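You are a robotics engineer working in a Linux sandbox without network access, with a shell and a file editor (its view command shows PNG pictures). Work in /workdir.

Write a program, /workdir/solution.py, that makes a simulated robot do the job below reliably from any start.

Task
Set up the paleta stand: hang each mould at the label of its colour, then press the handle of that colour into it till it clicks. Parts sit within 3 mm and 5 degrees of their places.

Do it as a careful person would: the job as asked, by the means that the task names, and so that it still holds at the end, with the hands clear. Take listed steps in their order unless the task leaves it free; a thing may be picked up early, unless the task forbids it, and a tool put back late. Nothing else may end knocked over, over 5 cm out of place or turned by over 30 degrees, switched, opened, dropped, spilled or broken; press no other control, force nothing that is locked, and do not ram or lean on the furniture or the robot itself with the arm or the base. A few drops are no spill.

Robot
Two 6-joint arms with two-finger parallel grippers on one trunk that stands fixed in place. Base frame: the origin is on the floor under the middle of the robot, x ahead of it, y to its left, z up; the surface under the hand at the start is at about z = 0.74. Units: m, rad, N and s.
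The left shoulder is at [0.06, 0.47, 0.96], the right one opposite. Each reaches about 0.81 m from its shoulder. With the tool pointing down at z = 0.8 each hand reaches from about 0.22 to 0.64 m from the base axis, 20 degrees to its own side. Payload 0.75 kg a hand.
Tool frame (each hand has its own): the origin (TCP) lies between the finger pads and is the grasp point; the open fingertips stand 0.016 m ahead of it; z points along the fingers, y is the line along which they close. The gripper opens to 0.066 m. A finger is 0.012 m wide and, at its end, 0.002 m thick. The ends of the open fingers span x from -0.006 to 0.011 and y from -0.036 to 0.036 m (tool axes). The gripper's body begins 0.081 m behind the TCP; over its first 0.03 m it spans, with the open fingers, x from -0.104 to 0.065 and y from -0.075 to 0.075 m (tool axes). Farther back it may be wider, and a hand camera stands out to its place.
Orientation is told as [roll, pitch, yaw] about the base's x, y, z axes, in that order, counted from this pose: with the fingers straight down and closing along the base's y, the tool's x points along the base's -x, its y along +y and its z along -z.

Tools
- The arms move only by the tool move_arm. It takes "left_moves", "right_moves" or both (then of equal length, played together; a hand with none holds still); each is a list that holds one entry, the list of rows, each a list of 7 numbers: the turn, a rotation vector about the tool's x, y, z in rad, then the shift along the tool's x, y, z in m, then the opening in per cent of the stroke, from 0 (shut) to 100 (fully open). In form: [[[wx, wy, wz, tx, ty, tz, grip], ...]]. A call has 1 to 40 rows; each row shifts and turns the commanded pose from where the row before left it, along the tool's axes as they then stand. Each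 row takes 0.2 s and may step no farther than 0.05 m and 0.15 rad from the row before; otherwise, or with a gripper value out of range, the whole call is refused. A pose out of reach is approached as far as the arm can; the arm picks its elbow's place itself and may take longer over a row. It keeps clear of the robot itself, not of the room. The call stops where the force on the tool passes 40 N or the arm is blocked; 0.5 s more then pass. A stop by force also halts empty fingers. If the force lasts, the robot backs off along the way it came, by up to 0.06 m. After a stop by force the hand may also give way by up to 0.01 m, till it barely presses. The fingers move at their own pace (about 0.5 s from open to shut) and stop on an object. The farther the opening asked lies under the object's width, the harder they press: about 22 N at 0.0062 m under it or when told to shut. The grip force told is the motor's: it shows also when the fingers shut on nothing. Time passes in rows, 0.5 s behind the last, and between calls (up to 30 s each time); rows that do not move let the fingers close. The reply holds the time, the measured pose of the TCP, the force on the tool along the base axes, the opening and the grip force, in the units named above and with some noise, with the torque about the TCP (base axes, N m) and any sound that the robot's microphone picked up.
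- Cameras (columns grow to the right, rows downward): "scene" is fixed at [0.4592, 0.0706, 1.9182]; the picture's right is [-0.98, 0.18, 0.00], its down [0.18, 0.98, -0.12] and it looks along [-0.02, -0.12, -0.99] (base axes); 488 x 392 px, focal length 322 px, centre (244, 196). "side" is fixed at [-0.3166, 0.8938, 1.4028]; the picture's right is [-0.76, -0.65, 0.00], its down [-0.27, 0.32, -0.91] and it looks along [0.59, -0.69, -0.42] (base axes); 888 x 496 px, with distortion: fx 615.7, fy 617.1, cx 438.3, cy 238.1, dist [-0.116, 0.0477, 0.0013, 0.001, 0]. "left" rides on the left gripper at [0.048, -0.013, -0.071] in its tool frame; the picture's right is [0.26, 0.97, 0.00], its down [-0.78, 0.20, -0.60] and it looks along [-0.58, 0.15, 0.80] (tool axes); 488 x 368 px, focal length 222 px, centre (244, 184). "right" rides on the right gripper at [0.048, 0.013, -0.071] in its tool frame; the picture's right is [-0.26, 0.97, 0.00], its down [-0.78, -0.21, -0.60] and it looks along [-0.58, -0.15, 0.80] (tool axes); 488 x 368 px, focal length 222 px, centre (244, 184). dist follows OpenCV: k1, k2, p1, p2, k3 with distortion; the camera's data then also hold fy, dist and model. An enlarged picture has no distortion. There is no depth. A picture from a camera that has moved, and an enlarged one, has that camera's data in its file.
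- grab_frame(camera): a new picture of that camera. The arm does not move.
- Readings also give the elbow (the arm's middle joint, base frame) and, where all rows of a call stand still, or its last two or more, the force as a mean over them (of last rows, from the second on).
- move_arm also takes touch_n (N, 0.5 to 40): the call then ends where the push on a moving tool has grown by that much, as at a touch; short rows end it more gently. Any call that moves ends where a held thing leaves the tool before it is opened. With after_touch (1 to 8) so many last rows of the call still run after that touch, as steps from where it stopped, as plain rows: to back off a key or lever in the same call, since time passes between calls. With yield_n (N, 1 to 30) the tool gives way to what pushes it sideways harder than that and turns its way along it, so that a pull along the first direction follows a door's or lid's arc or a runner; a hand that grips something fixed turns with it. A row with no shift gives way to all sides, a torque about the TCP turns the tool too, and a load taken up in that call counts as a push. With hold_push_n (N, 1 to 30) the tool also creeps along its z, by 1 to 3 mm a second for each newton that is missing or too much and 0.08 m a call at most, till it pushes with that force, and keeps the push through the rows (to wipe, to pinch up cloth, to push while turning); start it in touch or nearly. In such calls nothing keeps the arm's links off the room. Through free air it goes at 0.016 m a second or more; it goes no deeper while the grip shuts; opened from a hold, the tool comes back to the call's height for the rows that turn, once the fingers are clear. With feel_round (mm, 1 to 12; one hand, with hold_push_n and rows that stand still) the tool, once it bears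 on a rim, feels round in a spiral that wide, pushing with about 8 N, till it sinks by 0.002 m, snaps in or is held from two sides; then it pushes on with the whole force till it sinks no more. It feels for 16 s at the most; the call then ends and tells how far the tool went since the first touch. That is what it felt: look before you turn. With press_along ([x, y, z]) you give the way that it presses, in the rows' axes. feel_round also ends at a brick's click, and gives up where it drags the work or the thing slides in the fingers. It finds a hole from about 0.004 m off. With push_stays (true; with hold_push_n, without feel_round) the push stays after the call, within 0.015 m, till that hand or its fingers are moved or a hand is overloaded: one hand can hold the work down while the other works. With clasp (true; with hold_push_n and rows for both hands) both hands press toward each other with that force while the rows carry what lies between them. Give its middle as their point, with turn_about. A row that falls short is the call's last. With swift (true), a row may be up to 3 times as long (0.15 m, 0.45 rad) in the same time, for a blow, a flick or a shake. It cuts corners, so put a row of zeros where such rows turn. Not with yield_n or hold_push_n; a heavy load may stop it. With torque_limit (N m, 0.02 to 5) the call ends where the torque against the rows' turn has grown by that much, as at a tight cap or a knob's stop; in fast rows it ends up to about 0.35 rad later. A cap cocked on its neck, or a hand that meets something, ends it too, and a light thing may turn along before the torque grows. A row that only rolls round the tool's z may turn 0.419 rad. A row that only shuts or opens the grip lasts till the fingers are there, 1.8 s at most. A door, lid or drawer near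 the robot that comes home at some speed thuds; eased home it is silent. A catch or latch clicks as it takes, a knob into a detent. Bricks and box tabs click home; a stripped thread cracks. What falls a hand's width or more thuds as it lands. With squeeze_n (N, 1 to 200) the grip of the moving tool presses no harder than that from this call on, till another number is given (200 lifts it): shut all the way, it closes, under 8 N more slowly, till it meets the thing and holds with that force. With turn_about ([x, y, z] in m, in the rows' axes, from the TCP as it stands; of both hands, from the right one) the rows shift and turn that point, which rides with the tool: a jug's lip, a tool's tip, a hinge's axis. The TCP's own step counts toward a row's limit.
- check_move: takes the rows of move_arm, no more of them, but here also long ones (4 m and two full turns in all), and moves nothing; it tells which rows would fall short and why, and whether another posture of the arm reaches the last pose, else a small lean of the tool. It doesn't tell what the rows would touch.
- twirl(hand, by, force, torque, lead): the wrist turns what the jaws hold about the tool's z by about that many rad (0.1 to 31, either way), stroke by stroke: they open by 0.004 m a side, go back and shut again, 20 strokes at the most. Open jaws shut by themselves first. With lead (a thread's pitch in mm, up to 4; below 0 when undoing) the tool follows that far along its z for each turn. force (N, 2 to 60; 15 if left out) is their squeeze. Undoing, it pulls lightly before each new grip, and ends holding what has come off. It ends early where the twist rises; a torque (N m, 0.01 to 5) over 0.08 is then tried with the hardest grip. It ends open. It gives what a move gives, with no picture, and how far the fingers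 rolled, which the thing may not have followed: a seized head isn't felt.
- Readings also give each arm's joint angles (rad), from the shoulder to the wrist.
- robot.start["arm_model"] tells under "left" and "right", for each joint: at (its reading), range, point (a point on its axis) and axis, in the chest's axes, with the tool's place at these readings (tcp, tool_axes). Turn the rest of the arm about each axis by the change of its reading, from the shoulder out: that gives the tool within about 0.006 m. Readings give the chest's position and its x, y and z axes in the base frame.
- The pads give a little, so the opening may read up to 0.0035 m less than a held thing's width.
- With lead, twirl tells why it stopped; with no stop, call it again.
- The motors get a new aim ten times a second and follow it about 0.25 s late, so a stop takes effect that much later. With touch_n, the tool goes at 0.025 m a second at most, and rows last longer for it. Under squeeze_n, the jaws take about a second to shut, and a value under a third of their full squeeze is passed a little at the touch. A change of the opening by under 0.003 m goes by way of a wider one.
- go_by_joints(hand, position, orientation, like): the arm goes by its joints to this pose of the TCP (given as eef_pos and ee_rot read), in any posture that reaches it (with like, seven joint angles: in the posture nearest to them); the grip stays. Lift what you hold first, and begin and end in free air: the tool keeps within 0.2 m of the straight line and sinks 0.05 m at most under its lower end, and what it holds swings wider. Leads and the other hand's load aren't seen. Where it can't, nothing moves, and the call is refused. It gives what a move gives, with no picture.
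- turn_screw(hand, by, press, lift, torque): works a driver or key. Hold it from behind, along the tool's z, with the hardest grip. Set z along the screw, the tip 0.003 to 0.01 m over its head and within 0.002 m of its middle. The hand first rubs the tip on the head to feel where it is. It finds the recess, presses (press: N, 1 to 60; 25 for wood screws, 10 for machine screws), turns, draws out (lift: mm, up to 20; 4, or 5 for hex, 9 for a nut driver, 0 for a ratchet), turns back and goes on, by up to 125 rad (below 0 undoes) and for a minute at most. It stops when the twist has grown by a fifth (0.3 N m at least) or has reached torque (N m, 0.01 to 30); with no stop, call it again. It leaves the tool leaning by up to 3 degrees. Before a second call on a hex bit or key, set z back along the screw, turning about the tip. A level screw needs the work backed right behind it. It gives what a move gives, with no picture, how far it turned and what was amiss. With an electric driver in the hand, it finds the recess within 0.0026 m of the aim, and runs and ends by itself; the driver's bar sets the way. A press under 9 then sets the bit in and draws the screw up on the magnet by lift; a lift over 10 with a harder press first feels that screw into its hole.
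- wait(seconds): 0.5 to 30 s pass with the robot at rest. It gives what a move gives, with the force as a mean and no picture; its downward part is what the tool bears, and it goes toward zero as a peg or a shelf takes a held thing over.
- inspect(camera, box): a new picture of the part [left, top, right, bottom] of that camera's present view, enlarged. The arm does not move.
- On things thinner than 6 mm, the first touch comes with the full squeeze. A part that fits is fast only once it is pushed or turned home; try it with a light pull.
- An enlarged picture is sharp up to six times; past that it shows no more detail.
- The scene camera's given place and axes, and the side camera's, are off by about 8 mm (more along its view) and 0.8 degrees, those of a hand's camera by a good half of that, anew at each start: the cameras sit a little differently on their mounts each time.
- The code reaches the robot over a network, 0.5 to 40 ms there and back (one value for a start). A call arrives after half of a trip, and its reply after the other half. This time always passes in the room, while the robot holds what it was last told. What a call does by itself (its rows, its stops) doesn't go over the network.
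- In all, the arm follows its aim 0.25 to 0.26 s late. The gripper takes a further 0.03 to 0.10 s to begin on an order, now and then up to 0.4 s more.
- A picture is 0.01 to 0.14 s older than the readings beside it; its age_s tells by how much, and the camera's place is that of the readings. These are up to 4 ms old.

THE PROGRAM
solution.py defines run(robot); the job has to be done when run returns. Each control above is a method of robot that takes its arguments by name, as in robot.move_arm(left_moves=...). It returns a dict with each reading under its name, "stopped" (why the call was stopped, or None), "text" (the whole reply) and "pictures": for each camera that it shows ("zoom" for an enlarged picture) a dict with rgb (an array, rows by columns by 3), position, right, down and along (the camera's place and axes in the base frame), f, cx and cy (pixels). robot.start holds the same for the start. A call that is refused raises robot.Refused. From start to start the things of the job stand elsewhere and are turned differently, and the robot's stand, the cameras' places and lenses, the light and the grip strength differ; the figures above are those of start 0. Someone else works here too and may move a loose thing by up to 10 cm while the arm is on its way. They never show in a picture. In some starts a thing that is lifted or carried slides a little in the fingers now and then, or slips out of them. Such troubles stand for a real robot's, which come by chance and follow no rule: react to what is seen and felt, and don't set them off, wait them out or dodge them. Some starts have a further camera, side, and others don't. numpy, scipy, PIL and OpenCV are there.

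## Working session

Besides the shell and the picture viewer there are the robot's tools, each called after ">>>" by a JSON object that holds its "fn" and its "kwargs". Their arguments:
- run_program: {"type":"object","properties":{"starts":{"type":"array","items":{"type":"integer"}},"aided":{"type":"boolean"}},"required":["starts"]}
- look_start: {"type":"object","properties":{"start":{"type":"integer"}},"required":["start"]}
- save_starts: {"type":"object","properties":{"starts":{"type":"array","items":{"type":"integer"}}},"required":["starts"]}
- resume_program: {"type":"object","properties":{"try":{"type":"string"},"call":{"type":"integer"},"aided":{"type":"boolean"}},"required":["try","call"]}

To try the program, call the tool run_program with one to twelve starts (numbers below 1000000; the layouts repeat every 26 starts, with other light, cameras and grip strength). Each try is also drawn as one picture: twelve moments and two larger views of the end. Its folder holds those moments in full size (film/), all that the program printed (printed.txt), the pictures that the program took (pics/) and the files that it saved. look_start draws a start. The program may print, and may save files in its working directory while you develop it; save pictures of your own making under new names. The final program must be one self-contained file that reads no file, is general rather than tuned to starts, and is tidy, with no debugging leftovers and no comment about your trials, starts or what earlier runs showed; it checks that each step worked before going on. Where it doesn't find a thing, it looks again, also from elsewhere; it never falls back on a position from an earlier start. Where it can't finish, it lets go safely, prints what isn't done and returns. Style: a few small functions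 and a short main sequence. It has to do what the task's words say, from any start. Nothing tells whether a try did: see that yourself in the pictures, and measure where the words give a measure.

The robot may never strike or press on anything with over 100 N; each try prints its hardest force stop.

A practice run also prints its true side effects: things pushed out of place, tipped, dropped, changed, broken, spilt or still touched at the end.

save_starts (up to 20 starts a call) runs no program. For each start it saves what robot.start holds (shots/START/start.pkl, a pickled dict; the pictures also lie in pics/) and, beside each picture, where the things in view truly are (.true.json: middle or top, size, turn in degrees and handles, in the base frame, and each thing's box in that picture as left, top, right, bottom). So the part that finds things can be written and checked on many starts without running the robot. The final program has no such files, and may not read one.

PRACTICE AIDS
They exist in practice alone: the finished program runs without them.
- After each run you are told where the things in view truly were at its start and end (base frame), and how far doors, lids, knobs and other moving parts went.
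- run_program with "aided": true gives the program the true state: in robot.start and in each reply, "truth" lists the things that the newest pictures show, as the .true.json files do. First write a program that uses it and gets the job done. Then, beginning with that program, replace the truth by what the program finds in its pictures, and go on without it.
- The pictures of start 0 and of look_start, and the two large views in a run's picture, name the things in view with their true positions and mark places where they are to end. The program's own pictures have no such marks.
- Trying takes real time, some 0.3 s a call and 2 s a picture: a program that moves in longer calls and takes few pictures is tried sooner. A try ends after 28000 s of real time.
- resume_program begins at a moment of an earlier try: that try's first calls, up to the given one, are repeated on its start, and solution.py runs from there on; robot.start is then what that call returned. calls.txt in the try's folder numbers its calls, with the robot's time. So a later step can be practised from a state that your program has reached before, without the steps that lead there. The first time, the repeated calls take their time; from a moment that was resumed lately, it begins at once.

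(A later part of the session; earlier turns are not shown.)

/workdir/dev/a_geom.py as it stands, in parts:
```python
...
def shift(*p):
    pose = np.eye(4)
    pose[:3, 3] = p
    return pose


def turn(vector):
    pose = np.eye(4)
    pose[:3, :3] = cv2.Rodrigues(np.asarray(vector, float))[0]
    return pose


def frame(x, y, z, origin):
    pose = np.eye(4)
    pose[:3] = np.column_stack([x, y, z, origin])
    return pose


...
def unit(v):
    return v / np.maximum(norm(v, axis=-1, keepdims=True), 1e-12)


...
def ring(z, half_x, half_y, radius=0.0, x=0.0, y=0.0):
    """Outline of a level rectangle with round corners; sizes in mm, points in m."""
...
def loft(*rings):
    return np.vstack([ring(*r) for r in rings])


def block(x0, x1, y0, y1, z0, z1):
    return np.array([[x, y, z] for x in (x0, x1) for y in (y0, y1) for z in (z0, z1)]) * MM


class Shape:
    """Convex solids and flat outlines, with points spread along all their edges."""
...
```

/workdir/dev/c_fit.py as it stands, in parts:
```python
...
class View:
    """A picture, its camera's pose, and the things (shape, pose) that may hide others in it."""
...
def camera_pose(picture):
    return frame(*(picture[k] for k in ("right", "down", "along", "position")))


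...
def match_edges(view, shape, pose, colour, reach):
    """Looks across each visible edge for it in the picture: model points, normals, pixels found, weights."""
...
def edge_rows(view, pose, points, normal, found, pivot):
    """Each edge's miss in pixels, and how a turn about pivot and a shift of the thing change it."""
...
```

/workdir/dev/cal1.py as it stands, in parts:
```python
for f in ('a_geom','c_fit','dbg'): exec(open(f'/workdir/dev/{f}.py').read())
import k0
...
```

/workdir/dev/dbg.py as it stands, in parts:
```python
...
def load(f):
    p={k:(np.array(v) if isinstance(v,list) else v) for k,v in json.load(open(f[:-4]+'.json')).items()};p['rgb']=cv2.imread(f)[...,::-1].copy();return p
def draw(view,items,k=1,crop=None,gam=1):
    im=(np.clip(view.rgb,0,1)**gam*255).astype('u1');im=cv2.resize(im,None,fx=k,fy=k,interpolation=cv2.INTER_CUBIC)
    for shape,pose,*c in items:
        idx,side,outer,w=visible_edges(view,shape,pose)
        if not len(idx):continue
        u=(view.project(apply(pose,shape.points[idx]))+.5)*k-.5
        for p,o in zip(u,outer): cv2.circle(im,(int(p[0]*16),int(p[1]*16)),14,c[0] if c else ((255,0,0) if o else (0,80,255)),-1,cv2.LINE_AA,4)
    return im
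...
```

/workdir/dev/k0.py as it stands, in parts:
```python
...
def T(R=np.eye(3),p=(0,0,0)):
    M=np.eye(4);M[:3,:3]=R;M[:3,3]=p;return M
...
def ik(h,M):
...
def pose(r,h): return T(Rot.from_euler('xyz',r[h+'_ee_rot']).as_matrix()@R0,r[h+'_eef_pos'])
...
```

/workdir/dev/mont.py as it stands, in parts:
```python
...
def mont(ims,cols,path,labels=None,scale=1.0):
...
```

View /workdir/tmp/a.png

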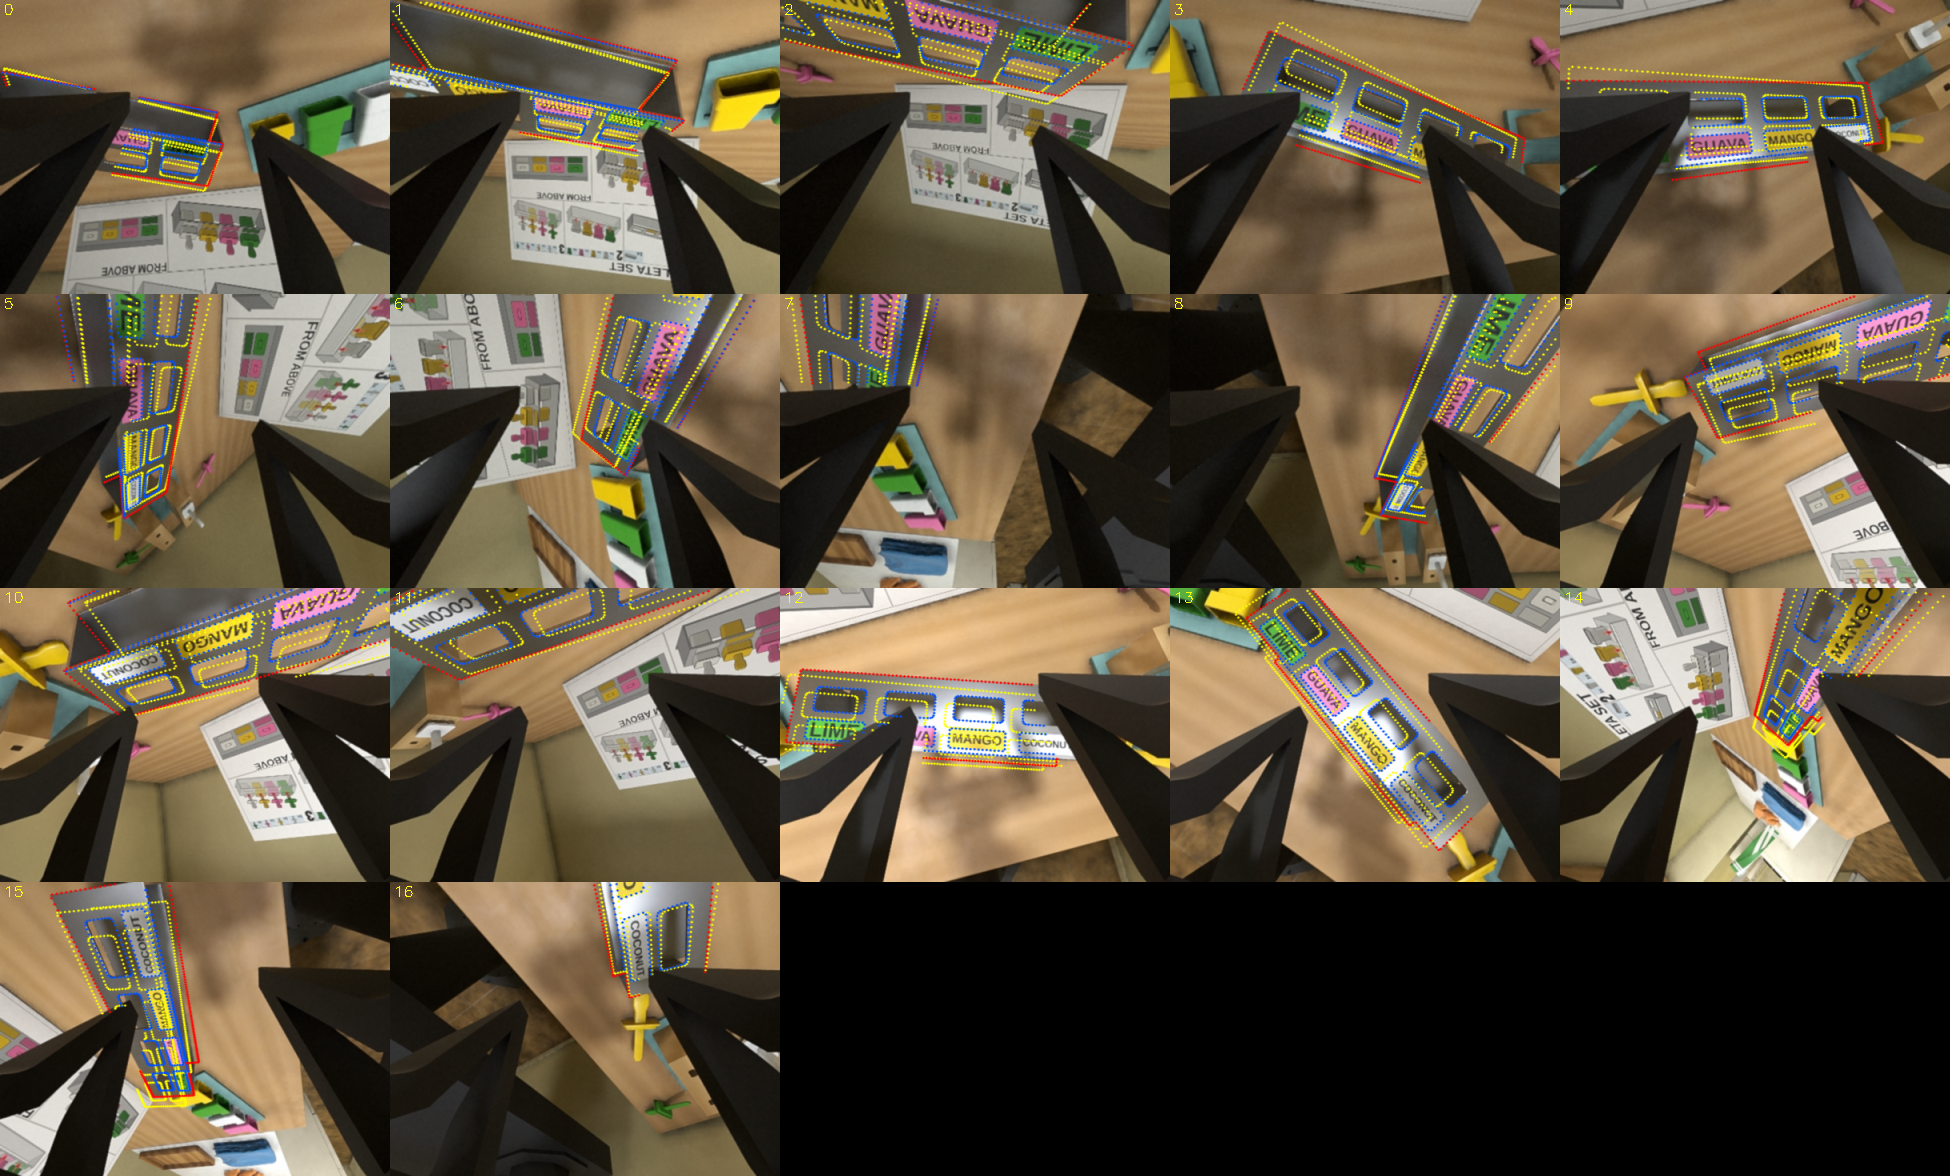

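```bash
cd /workdir; cat > dev/calib.py <<'EOF'
for f in ('a_geom','c_fit','dbg'): exec(open(f'/workdir/dev/{f}.py').read())
import k0
from scipy.spatial import cKDTree
def calibrate(make,P,data,reaches=(8,6,4,4,3,3,2.5,2.5),sig=2.,fixed=()):
    names=[k for k in P if k not in fixed];P=dict(P);P0=dict(P)
    for reach in reaches:
        S=make(**P);D=[]
        for k in names:
            S2=make(**{**P,k:P[k]+.01});key=lambda s:np.c_[s.points,s.outward*.002]
            j=cKDTree(key(S2)).query(key(S))[1];d=(S2.points[j]-S.points);d[norm(d,axis=1)>.0002]=0;D.append(d/.01)
        D=np.array(D);tree=cKDTree(S.points)
        H=np.eye(len(names))/sig**2;g=np.array([P0[k]-P[k] for k in names])/sig**2;res=[]
        for d in data:
            d['pose'],d['share']=fit(d['views'],S,d['colour'],d['pose'],d['spread'],(reach,),d.get('anchor'))
            J=[];Js=[];r=[];W=[]
            mid=d['pose']@shift(*S.centre)
            for v in d['views']:
                pts,n,found,w,_=match_edges(v,S,d['pose'],d['colour'],reach)
                if not len(pts):continue
                miss,sl=edge_rows(v,d['pose'],pts,n,found,mid[:3,3]);i=tree.query(pts)[1]
                J.append(sl);r.append(miss);Js.append(np.einsum('kni,ni->nk',D[:,i]@d['pose'][:3,:3].T,sl[:,3:]));W.append(w/(1+(miss/(.35*reach))**2)**2)
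            if not J: continue
            J,Js,r,W=map(np.concatenate,(J,Js,r,W))
            St=np.diag(1/np.square(d['spread']));A=J.T*W@J+St;B=J.T*W@Js
            gp=J.T*W@r+(St@gap(mid,d['anchor']@shift(*S.centre)) if 'anchor' in d else 0)
            H+=Js.T*W@Js-B.T@np.linalg.solve(A,B);g+=Js.T*W@r-B.T@np.linalg.solve(A,gp);res.append(np.sqrt((W*r*r).sum()/(W.sum()+1e-9)))
        st=np.linalg.solve(H,g)
        for k,s in zip(names,st):P[k]+=s
    print('rms',np.round(res,2),'share',np.round([d['share'] for d in data],2))
    print({k:(round(float(P[k]),2),round(float(s),2)) for k,s in zip(names,np.sqrt(np.diag(inv(H))))})
    return P,make(**P)
def fingers(op):
    return [np.vstack([loft((16,6,1,0,3.5,s*(op+1))),loft((-30,20,9,0,-1,s*(op+12))),loft((-50,28,11,0,0,s*(op+15))),loft((-70,20,11,0,0,s*(op+15)))]) for s in (1,-1)]
F=Shape(fingers(33))
class Grow:
    def __init__(s,F,g):s.F=F;s.g=g
    def first_hit(s,e,p,g):return s.F.first_hit(e,p,s.g)
FG=Grow(F,.004)
LOOSE=np.array([.1,.1,.1,.03,.03,.03])
def toolof(p,h):
    s=-1 if h=='left' else 1
    r=unit(np.array([-.26*s,.97,0]));a=unit(np.array([-.58,-.15*s,.8]));r=unit(r-a*(r@a))
    return camera_pose(p)@inv(frame(r,np.cross(a,r),a,[.048,.013*s,-.071]))
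def hview(p,h): return View(p,hiders=[(FG,toolof(p,h))])
def lying(c,yaw,tilt,zc):
    return shift(*c)@turn(Z*rad(yaw))@turn(X*rad(tilt))@shift(0,0,-zc)
EOF
cat > dev/cal2.py <<'EOF'
exec(open('/workdir/dev/calib.py').read())
log=pickle.load(open('runs/005_start0/log.pkl','rb'));log8=pickle.load(open('runs/008_start0/log.pkl','rb'))[0]
def stand(W,b0,b1,bl,t,tb,pitch,sx,sy,so,lx,ly,lo,H):
    s=Shape([block(-150,150,-W,W,-t,0),block(-bl,bl,b0,b1,-H,-H+tb),block(-150,-147.5,-W,W,-H+1,-1),block(147.5,150,-W,W,-H+1,-1)],[ring(0,lx,ly,0,(i-1.5)*pitch,lo) for i in range(4)]+[ring(0,sx,sy,4,(i-1.5)*pitch,so) for i in range(4)],4.1*MM)
    s.tints=['green','pink','yellow']+[None]*5;return s
P=dict(W=37.5,b0=-40,b1=40,bl=150,t=2.5,tb=2.5,pitch=70,sx=25.2,sy=12.7,so=7.7,lx=27.8,ly=9.75,lo=-23.4,H=78)
M0=shift(.503,-.073,.818)@turn(Z*rad(-107));data=[]
vs=[hview(x['pic'],x['hand']) for x in log if 'hand' in x and not isinstance(x['tag'],str) and ((x['hand']=='left' and x['tag']<9) or (x['hand']=='right' and 12<=x['tag']<=20))]
vs+=[View(load('runs/004_start0/pics/009_zoom.png')),View(load('runs/004_start0/pics/003_zoom.png'))]
for v in vs: data.append(dict(views=[v],colour=None,spread=LOOSE,pose=fit([v],stand(**P),None,M0,LOOSE,(40,25,15,8))[0]))
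P,S=calibrate(stand,P,data,(4.9,)*5+(3,)*4)
ims=[draw(d['views'][0],[(S,d['pose'])])[-392:,:488] for d in data if True]
def mould(ch,cx,cy,cr,x0,y0,r0,x1,y1,r1,mx,my,mr,L):
    s=Shape([loft((0,cx,cy,cr),(-ch,cx,cy,cr)),loft((-ch+.5,x0,y0,r0),(-L,x1,y1,r1))],[ring(0,mx,my,mr)]);s.tints=[None];return s
P=dict(ch=20,cx=28,cy=15.5,cr=5,x0=24.5,y0=12,r0=4,x1=20.5,y1=9,r1=4,mx=25,my=12.5,mr=3,L=88)
data=[]
for c,pos in (('pink',[.486,.376,.765]),('green',[.528,.238,.765]),('yellow',[.55,.169,.765])):
    M0=lying(pos,-73,90,-.044)
    vs=[hview(x['pic'],'left') for x in log if x.get('hand')=='left' and x['tag'] in ((14,16,17) if c=='pink' else (11,13,14,18) if c=='green' else (12,13,18))]
    if c=='pink': vs+=[hview(x['pic'],'left') for x in log8 if x['tag']=='mould']+[View(load('runs/004_start0/pics/002_zoom.png'))]
    for v in vs: data.append(dict(views=[v],colour=c,spread=LOOSE,pose=fit([v],mould(**P),c,M0,LOOSE,(80,60,40,25,15,8))[0]))
data=[d for d in data if fit(d['views'],mould(**P),d['colour'],d['pose'],LOOSE,(8,8))[1]>.6]
P,S=calibrate(mould,P,data,fixed=('L',))
ims2=[draw(d['views'][0],[(S,d['pose'])])[-392:,:488] for d in data]
def handle(lx,ly,lr,lt,px,py,pr,ph,qx,qy,sx,sy,sr,sz,tx,ty,tip,nx,ny,nr,nz,gx,gy,gr,gz,gx2,gz2,ex,ey,top):
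    return Shape([loft((0,lx,ly,lr),(lt,lx,ly,lr)),loft((.5,px,py,pr),(-ph+1.5,px,py,pr),(-ph,qx,qy,pr-1)),loft((-ph+.5,sx,sy,sr),(-sz,sx,sy,sr),(-tip,tx,ty,1)),
      loft((lt-.5,nx,ny,nr),(nz+3,nx,ny,nr)),loft((nz,nx,ny,nr),(gz,gx,gy,gr),(gz2,gx2,gy,gr),(top,ex,ey,gr-1))])
P=dict(lx=28,ly=15.5,lr=5,lt=3,px=24.5,py=12,pr=3.5,ph=7,qx=23.5,qy=11,sx=6.5,sy=2.5,sr=2,sz=61,tx=3.5,ty=1.5,tip=67,nx=8,ny=4.5,nr=3,nz=18,gx=11,gy=5,gr=4,gz=28,gx2=11.1,gz2=41,ex=8,ey=3.5,top=46)
data=[]
for c,pos,yaw,tilt in (('green',[.367,-.535,.758],112,105),('pink',[.652,-.406,.758],-71,105),('yellow',[.405,-.293,.758],-31,105),('white',[.521,-.351,.816],-85,0)):
    z=lambda r,*n:[hview(load(f'runs/{r}_start0/pics/{i:03d}_zoom.png'),'right') for i in n]
    vs={'green':z('007',50,54,58,62,66,69)+z('004',6)+[hview(x['pic'],'right') for x in log if x.get('hand')=='right' and x['tag'] in(1,2,3,4)],'pink':[hview(x['pic'],'right') for x in log8 if x['tag']=='pink'],'yellow':z('004',5),'white':z('007',74,79,82,86)}[c]
    if c in('green','yellow'): vs.append(View(load('runs/004_start0/pics/003_zoom.png')))
    for v in vs:
        best=None
        for sg in (1,-1):
            M,sh=fit([v],handle(**P),c,lying(pos,yaw,sg*tilt,-.0105),LOOSE,(90,70,50,40,25,15,8,8))
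            if best is None or sh>best[1]:best=M,sh,sg
        print(c,round(best[1],2),best[2],end='; ')
        if best[1]>.6:data.append(dict(views=[v],colour=c,spread=LOOSE,pose=best[0]))
P,S=calibrate(handle,P,data,fixed=('lx',))
ims3=[draw(d['views'][0],[(S,d['pose'])])[-392:,-488:] for d in data]
mont(ims[:3]+ims[5:7]+ims[12:14]+ims[-2:-1]+ims2[3::2][:4]+ims3[::2][:8],4,'tmp/a.png',None,.9)
EOF
time python3 dev/cal2.py
```

```text
rms [0.35 0.37 0.34 0.3  0.38 0.36 0.28 0.18 0.36 0.3  0.36 0.26 0.44 0.35 0.33 0.29 0.31 0.42 0.28] share [0.67 0.69 0.94 0.94 0.95 0.94 0.94 0.92 0.95 0.96 0.95 0.73 0.94 0.97 0.94 0.95 0.72 0.97 0.73]
{'W': (37.34, 0.08), 'b0': (-36.77, 0.22), 'b1': (44.43, 0.37), 'bl': (149.98, 0.92), 't': (0.31, 0.14), 'tb': (0.09, 0.27), 'pitch': (70.02, 0.07), 'sx': (24.95, 0.1), 'sy': (12.1, 0.07), 'so': (7.34, 0.08), 'lx': (28.05, 0.05), 'ly': (10.03, 0.03), 'lo': (-22.88, 0.08), 'H': (75.55, 0.35)}
rms [0.29 0.13 0.16 0.1  0.11 0.13 0.15 0.17 0.22 0.19 0.14 0.17 0.2  0.22 0.3  0.15 0.3  0.16] share [0.78 0.93 0.94 0.96 0.97 0.96 0.95 0.97 0.95 0.95 0.96 0.96 0.89 0.94 0.77 0.94 0.56 0.95]
{'ch': (22.14, 0.08), 'cx': (28.04, 0.08), 'cy': (15.45, 0.08), 'cr': (4.5, 0.2), 'x0': (24.06, 0.09), 'y0': (11.57, 0.29), 'r0': (4.55, 0.62), 'x1': (21.01, 0.08), 'y1': (8.25, 0.14), 'r1': (4.97, 0.32), 'mx': (24.59, 0.2), 'my': (13.13, 0.11), 'mr': (3.98, 0.73)}
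green 0.91 -1; green 0.96 -1; green 0.83 -1; green 0.97 -1; green 0.84 -1; green 0.89 -1; green 0.96 -1; green 0.97 -1; green 0.94 -1; green 0.91 -1; green 0.94 -1; green 0.97 -1; pink 0.93 -1; pink 0.96 -1; yellow 0.93 -1; yellow 0.85 -1; white 0.95 1; white 0.71 1; white 0.02 1; white 0.47 1; rms [0.2  0.2  0.23 0.25 0.19 0.18 0.2  0.24 0.19 0.37 0.22 0.19 0.29 0.21 0.23 0.23 0.11 0.15] share [0.87 0.92 0.82 0.91 0.84 0.9  0.94 0.93 0.91 0.81 0.91 0.91 0.96 0.94 0.94 0.82 0.95 0.68]
{'ly': (15.51, 0.06), 'lr': (4.77, 0.19), 'lt': (3.13, 0.06), 'px': (24.6, 0.15), 'py': (12.58, 0.14), 'pr': (5.95, 0.47), 'ph': (5.82, 0.14), 'qx': (23.4, 0.32), 'qy': (11.09, 0.29), 'sx': (7.0, 0.04), 'sy': (2.15, 0.2), 'sr': (1.74, 0.38), 'sz': (60.12, 0.37), 'tx': (4.0, 0.24), 'ty': (1.38, 0.31), 'tip': (66.14, 0.23), 'nx': (8.56, 0.09), 'ny': (4.19, 0.32), 'nr': (3.09, 0.66), 'nz': (20.07, 0.34), 'gx': (12.01, 0.13), 'gy': (4.69, 0.22), 'gr': (4.04, 0.45), 'gz': (30.14, 0.47), 'gx2': (11.87, 0.15), 'gz2': (43.15, 0.38), 'ex': (8.95, 0.27), 'ey': (3.71, 0.26), 'top': (47.12, 0.23)}
real	0m28.958s
user	0m28.389s
sys	0m0.421s
```

View /workdir/tmp/a.png

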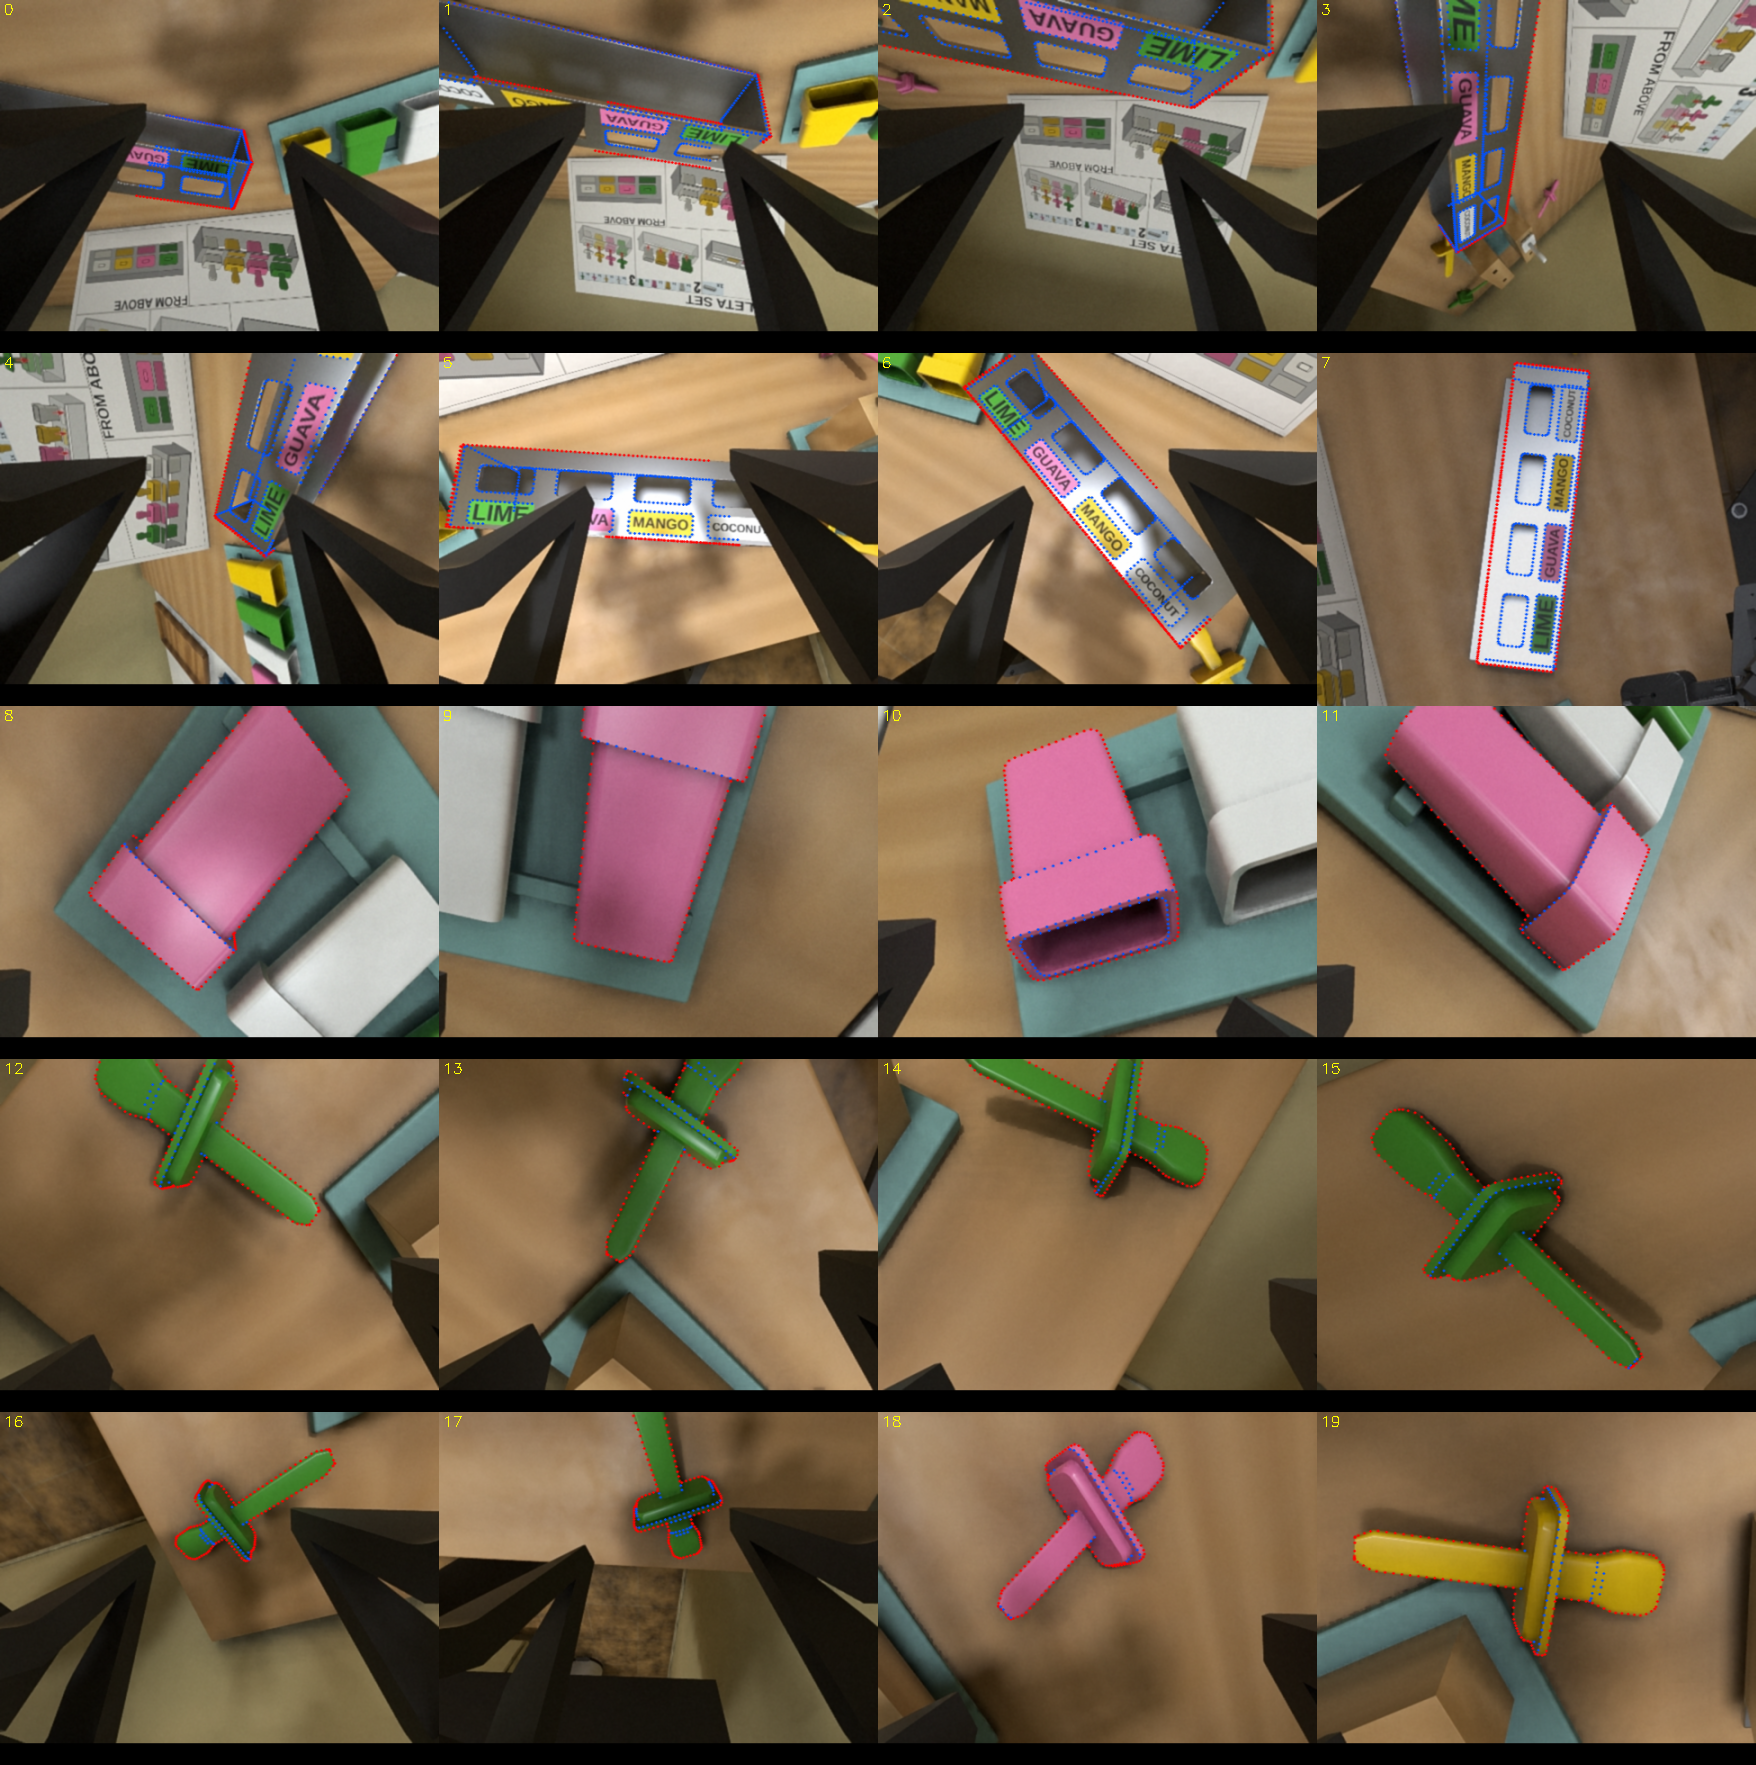

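```bash
cd /workdir; cat > dev/cal3.py <<'EOF'
exec(open('/workdir/dev/calib.py').read())
def fing(op=33,**k):
    g=lambda n:k[n]
    S=Shape([np.vstack([block(g('x0'),g('x1'),s*(op+g('yi')),s*(op+g('yo')),g('zt'),g('zt'))[::2],block(g('X0'),g('X1'),s*(op+g('Yi')),s*(op+g('Yo')),-30,-30)[::2]]) for s in (1,-1)],(),2.1*MM)
    S.weight=S.weight*(S.points[:,2]>-.026);return S
P=dict(x0=-2,x1=9,yi=0,yo=1.5,zt=16,X0=-20,X1=17,Yi=3.3,Yo=21)
data=[];SP=np.r_[[rad(.45)/1.7]*3,[.0025]*3]*1.5
for s in range(26):
    d=pickle.load(open(f'shots/{s}/start.pkl','rb'))
    for h in ('left','right'):
        p=d['pictures'][h];Tm=k0.pose(d,h);C=inv(Tm)@camera_pose(p)
        if s<2:print(h,C[:3].round(4).tolist())
        v=View(p,pose=C)
        data.append(dict(views=[v],colour='black',spread=SP,anchor=np.eye(4),pose=fit([v],fing(**P),'black',np.eye(4),SP,(30,20,12,8))[0],h=h))
P,S=calibrate(fing,P,data,(8,6,6,4,4,4,3,3,3))
E=np.array([dg(gap(np.eye(4),d['pose'])) for d in data]);print(E.mean(0),E.std(0),E[::2].mean(0),E[1::2].mean(0));print(E[:4])
ims=[draw(d['views'][0],[(S,d['pose'])],2,gam=.5)[100:560,150:826] for d in data[4:7]]
for n,op in((21,23.1),(26,10),(30,0)):
    p=load(f'runs/007_start0/pics/{n:03d}_right.png');v=View(p,pose=data[1]['views'][0].pose)
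    ims.append(draw(v,[(fing(op,**P),data[1]['pose'])],2,gam=.5)[100:560,150:826])
mont(ims,3,'tmp/a.png',None,.9)
EOF
python3 dev/cal3.py
cat > dev/cal4.py <<'EOF'
import sys;sys.path.insert(0,'/workdir/dev')
from k0 import *
np.set_printoptions(precision=1,suppress=True,linewidth=170)
log,fr=pickle.load(open('runs/008_start0/log.pkl','rb'))
prev=None
for i,(h,c,m,f,k) in enumerate(fr[:54]):
    qc,qm=ik(h,c),ik(h,m)
    if k==1: print(h,qc.round(2).tolist(),'e',(qm-qc)*1000)
    else: print('   ',k,'dc',(qc-pc)*1000,'dm',(qm-pm)*1000,'e',(qm-qc)*1000)
    pc,pm=qc,qm
EOF
python3 dev/cal4.py
```

```text
left [[0.2544, -0.7754, -0.5778, 0.0477], [0.9671, 0.2031, 0.1532, -0.0133], [-0.0015, -0.5978, 0.8017, -0.0716]]
right [[-0.2565, -0.7757, -0.5767, 0.0472], [0.9665, -0.2063, -0.1524, 0.013], [-0.0007, -0.5965, 0.8026, -0.0714]]
left [[0.2558, -0.775, -0.578, 0.0481], [0.9667, 0.2055, 0.1523, -0.0129], [0.0007, -0.5977, 0.8016, -0.0716]]
right [[-0.2574, -0.7752, -0.5769, 0.0472], [0.9663, -0.206, -0.1542, 0.0124], [0.0007, -0.5972, 0.8021, -0.0713]]
rms [0.27 0.21 0.23 0.31 0.17 0.2  0.24 0.17 0.17 0.17 0.29 0.16 0.27 0.17 0.23 0.28 0.26 0.17 0.2  0.15 0.23 0.23 0.18 0.19 0.15 0.21 0.2  0.13 0.25 0.19 0.15 0.31 0.14
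 0.22 0.31 0.3  0.16 0.11 0.19 0.22 0.19 0.22 0.21 0.13 0.19 0.14 0.19 0.19 0.15 0.35 0.17 0.27] share [0.5  0.84 0.94 0.89 0.96 0.96 0.48 0.84 0.96 0.95 0.7  0.97 0.92 0.95 0.97 0.94 0.67 0.91 0.96 0.91 0.93 0.94 0.94 0.95 0.95 0.96 0.94 0.93 0.96 0.95 0.96 0.68 0.95
 0.94 0.45 0.92 0.96 0.96 0.95 0.96 0.94 0.92 0.89 0.95 0.96 0.96 0.94 0.94 0.95 0.65 0.96 0.23]
{'x0': (-1.64, 0.68), 'x1': (8.1, 0.59), 'yi': (-0.41, 0.4), 'yo': (0.92, 0.45), 'zt': (14.37, 1.08), 'X0': (-17.22, 0.96), 'X1': (17.03, 0.51), 'Yi': (3.77, 0.49), 'Yo': (20.35, 0.88)}
[ 0.01 -0.   -0.02  0.13  0.22 -0.12] [0.14 0.09 0.19 3.4  2.26 3.04] [-0.01 -0.   -0.    0.33  0.34  0.26] [ 0.03  0.   -0.05 -0.08  0.1  -0.5 ]
[[-0.1  0.   0.   1.6  0.5 -0.3]
 [-0.1  0.1  0.   6.   1.8 -2.3]
 [-0.2 -0.1  0.2 -0.7  1.4 -2.3]
 [-0.3 -0.1  0.4  4.2 -0.3  0.1]]
left [-0.43, 0.34, 1.21, 0.01, 1.59, 1.69] e [  5.8 -11.1   2.3 -13.8   5.5  -2.8]
    0 dc [ 10.4  18.9 -10.6 -25.3  -9.3   0.8] dm [  4.9  23.  -15.5 -18.7  -3.1   6.4] e [ 0.3 -7.  -2.7 -7.2 11.7  2.7]
    0 dc [ -2.6 -37.4 -16.5 -16.3  -7.1  12.3] dm [  1.    0.2 -23.1 -15.3  -8.2   6.8] e [ 3.9 30.5 -9.3 -6.2 10.6 -2.9]
    0 dc [ 12.5  -3.9  30.7 -20.    7.9  27.1] dm [  7.1  -5.5  24.9 -20.3   0.7  24.9] e [ -1.5  28.9 -15.2  -6.5   3.4  -5. ]
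    0 dc [ -5.9 -18.4  -6.9   4.4 -15.1  -4.2] dm [  0.5 -20.9   1.3  -0.6 -15.6   1.6] e [  5.   26.4  -7.  -11.5   2.9   0.8]
    0 dc [-0.6  5.4  1.6  3.6 -4.9 -1.3] dm [-1.3 -1.2  2.1  6.3 -6.   0.1] e [ 4.3 19.9 -6.5 -8.8  1.9  2.2]
    0 dc [ 17.9 -37.8  34.1  40.4  17.6   7.9] dm [ 13.7 -35.3  37.   36.8   8.6   5.6] e [  0.   22.4  -3.6 -12.4  -7.1  -0.1]
    0 dc [-1.3 14.6 14.7 18.   9.9  3.6] dm [ 0.2 -0.8 11.5 16.4 15.   0.8] e [  1.4   6.9  -6.8 -14.   -2.   -2.9]
    2 dc [0. 0. 0. 0. 0. 0.] dm [ 0.2 -1.1  4.5  0.5 -0.5  0.2] e [  1.6   5.9  -2.2 -13.5  -2.5  -2.7]
right [0.53, 0.56, 0.81, -0.09, 1.64, 2.33] e [ -5.7  -9.1   1.4   7.9   9.9 -10.3]
    0 dc [ -4.7  -6.6  -3.3 -11.7  13.   -5. ] dm [  0.5   3.6 -14.4  -8.6  13.    2.8] e [-0.4  1.1 -9.8 11.   9.8 -2.6]
    0 dc [  2.6  -5.2  23.8  26.4   9.5 -44.1] dm [  0.7  -3.4  15.6  16.1   8.2 -35.4] e [ -2.4   2.8 -17.9   0.7   8.5   6.1]
    0 dc [  5.5  20.1  -9.3  36.4 -19.8 -13.2] dm [  7.6  15.1  -1.6  30.9 -12.5 -18.2] e [ -0.3  -2.1 -10.2  -4.8  15.7   1.1]
    0 dc [ 3.7  0.5 15.   1.9 -4.7 -3.8] dm [ 1.8  5.4 -1.9  6.8 -3.7 -2. ] e [ -2.3   2.8 -27.1   0.1  16.8   2.9]
    0 dc [-15.3  18.9  13.1  38.8 -17.   50.7] dm [-11.2  16.8  11.   37.7 -13.   44.9] e [  1.9   0.7 -29.1  -1.   20.8  -2.8]
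    0 dc [ -2.3  31.5  -6.5 -14.7   3.7  20.6] dm [-6.1 26.   6.8 -3.  -6.7 14.5] e [ -1.9  -4.9 -15.8  10.7  10.3  -8.9]
    0 dc [ -7.  -40.2 -31.5  15.1  22.3  -4.9] dm [ -5.3   8.1 -40.1   5.7  33.6   0.4] e [ -0.2  43.4 -24.3   1.3  21.6  -3.6]
    2 dc [0. 0. 0. 0. 0. 0.] dm [ 0.1 -2.1  0.8  0.1 -1.5  0.2] e [ -0.   41.3 -23.5   1.4  20.1  -3.3]
left [-0.34, 0.19, 1.27, 0.02, 1.65, 0.09] e [  3.2  23.2  -5.6 -11.    2.4   8.2]
    0 dc [ 1.5 -5.8  0.8 -0.8  1.5  6.9] dm [ 2.6 -9.7  4.3 -0.7 -1.6 -1.5] e [  4.2  19.3  -2.1 -10.9  -0.7  -0.2]
    0 dc [ 5.7  7.3  6.3 11.6  5.9  8.4] dm [ 4.9 -1.1  2.5  7.7  6.5 14.6] e [  3.4  10.9  -5.9 -14.9  -0.1   5.9]
    0 dc [  0.9 -42.8  -3.  -23.1 -32.    7.8] dm [  1.7 -34.9   1.6 -18.5 -25.    6.8] e [  4.2  18.8  -1.3 -10.2   7.    5. ]
    0 dc [ -8.2 -20.9   4.    7.2  19.8  -0.3] dm [ -5.6 -23.3   4.9   4.9   5.7  -4.4] e [  6.8  16.4  -0.3 -12.5  -7.2   0.8]
    0 dc [ 12.5  42.1  25.9 -71.   27.6  10.2] dm [  8.1  11.5  19.8 -61.5  32.9   9. ] e [  2.4 -14.1  -6.4  -3.   -1.9  -0.3]
    0 dc [  3.    7.7   4.8  -7.2 -28.5  -2.2] dm [  4.8   7.3   6.4  -9.9 -19.2   3.2] e [  4.2 -14.5  -4.9  -5.7   7.4   5. ]
    0 dc [ -9.6  32.4  -6.5   2.5 -19.1 -15.3] dm [ -2.1  33.    0.5  -3.5 -24.6  -9.6] e [ 11.7 -13.9   2.1 -11.7   2.   10.7]
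    2 dc [0. 0. 0. 0. 0. 0.] dm [-1.8 -0.2  0.9 -0.  -0.7  0.2] e [  9.9 -14.1   3.  -11.7   1.2  10.9]
right [0.59, 0.33, 1.23, -0.27, 1.22, -2.81] e [-2.5 30.9 -9.4  3.8  7.   5. ]
    0 dc [-1.2 -5.3 -1.8 18.2 -0.4  0.9] dm [ 0.4 -3.7  3.5 14.6 -3.7 -5.7] e [-0.9 32.5 -4.1  0.3  3.7 -1.7]
    0 dc [-5.9 16.5  6.9 10.7  0.4  9.2] dm [-4.7 -0.4  1.9 16.9  1.3  0.3] e [  0.3  15.6  -9.2   6.5   4.6 -10.5]
    0 dc [  7.4  -4.6 -33.2  30.9 -43.5  -7.2] dm [  7.5   1.1 -16.3  20.8 -35.7   5.1] e [ 0.4 21.3  7.7 -3.6 12.4  1.8]
    0 dc [ -2.5 -31.3  13.8  -6.   -9.8  15.6] dm [ -1.3 -18.7   2.    2.7 -12.2   4.7] e [ 1.5 33.9 -4.1  5.1 10.1 -9.1]
    0 dc [ 11.1   7.   -7.1 -38.9 -19.6  21.7] dm [  4.1  -3.3  -0.4 -31.1 -22.1  23.9] e [-5.5 23.6  2.6 12.9  7.6 -7. ]
    0 dc [ -0.4  -5.7  24.6 -25.7  -8.8  -9.5] dm [  2.    0.3  14.6 -28.4  -9.9  -0.3] e [-3.1 29.6 -7.4 10.1  6.5  2.1]
    0 dc [ -8.  -18.4 -36.1  21.9  18.1 -14.3] dm [ -5.5 -19.3 -17.4  15.9   6.3 -20.1] e [-0.6 28.7 11.3  4.1 -5.3 -3.7]
    2 dc [0. 0. 0. 0. 0. 0.] dm [ 0.5 -1.4 -0.9 -0.3  1.4  0.1] e [-0.1 27.3 10.4  3.7 -3.9 -3.5]
left [-0.62, 0.24, 1.23, 0.04, 1.59, 1.71] e [  6.2 -13.    7.5 -10.9   1.5  -0.8]
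    0 dc [-3.1  5.8 -1.5  5.7 -0.1 -5.6] dm [-3.   5.1 -6.7  6.8  0.6  1.7] e [  6.3 -13.8   2.3  -9.7   2.1   6.4]
    0 dc [ 12.3  -0.8 -15.1  -6.5   5.1  -5. ] dm [  3.    3.7 -13.    0.2   4.8  -9.6] e [-2.9 -9.3  4.4 -3.   1.8  1.9]
    0 dc [ 5.4 10.  -1.1 -4.7 -7.5 -7. ] dm [10.3  5.3 -3.3 -5.8 -8.2 -1.3] e [  2.  -14.    2.2  -4.1   1.1   7.6]
    0 dc [  4.8  15.9  -9.4 -11.8 -13.3  -9.6] dm [  1.9  15.3  -3.5  -7.8 -11.3 -14.3] e [ -0.9 -14.6   8.1  -0.    3.2   3. ]
    0 dc [-24.9 -22.8  19.5  -6.9  12.8  -9.8] dm [-18.3   0.8   4.3 -15.1   7.9  -7.9] e [ 5.7  9.  -7.1 -8.2 -1.8  4.9]
    0 dc [  2.4 -11.5  57.4  -9.7 -27.5   6.1] dm [ -3.4   0.4  53.    0.5 -19.3   0.7] e [ -0.2  20.9 -11.5   2.1   6.4  -0.5]
    0 dc [ -0.3  21.3 -13.8  16.1  12.8 -13.4] dm [ 0.5 -0.3  0.4  5.7  4.5 -4.3] e [ 0.7 -0.8  2.7 -8.3 -2.   8.6]
    2 dc [0. 0. 0. 0. 0. 0.] dm [ 0.9  0.5 -5.4  0.   4.9 -1. ] e [ 1.6 -0.3 -2.7 -8.2  2.9  7.6]
right [0.71, -0.15, 1.87, -0.54, 1.2, 0.71] e [-3.2 16.3 -0.5  3.4 -7.6 -5.9]
    0 dc [ -0.1  23.  -13.7  -5.6 -31.9 -24.8] dm [  0.9  -0.2  -3.   -4.7 -19.2 -18.5] e [-2.2 -7.  10.2  4.3  5.1  0.4]
    0 dc [ 22.   20.8 -11.7 -26.7 -14.6  -0.4] dm [ 20.6  12.4  -9.8 -24.7 -15.   -2.6] e [ -3.7 -15.4  12.1   6.4   4.7  -1.7]
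    0 dc [ -8.9 -38.6  32.   13.6  -8.4  -6.6] dm [-3.5 -6.8 17.7 10.  -9.5 -5.5] e [ 1.8 16.5 -2.2  2.9  3.7 -0.6]
    0 dc [ -4.2 -58.7   1.7 -21.4 -15.  -12.8] dm [ -6.4 -60.2   1.9 -15.3 -16.3 -10.8] e [-0.4 15.  -2.   9.   2.4  1.4]
    0 dc [ -9.4 -28.7   9.6  15.1 -14.4  11.2] dm [ -8.6 -27.2   5.6   8.   -9.5   4.5] e [ 0.4 16.5 -6.   1.9  7.3 -5.3]
    0 dc [-1.2  3.  -9.5  8.3  9.   6.4] dm [-3.9 -2.1  0.1 10.9 -2.   0.5] e [ -2.4  11.4   3.6   4.4  -3.7 -11.1]
    0 dc [-45.3   7.8  -0.6  -4.4 -14.2   1.7] dm [-39.7  -0.1   0.3  -1.8  -3.5  10. ] e [ 3.2  3.4  4.5  7.   7.  -2.8]
    2 dc [0. 0. 0. 0. 0. 0.] dm [-3.7 -0.4 -1.1 -0.2 -0.7  0.2] e [-0.5  3.1  3.4  6.9  6.3 -2.6]
```

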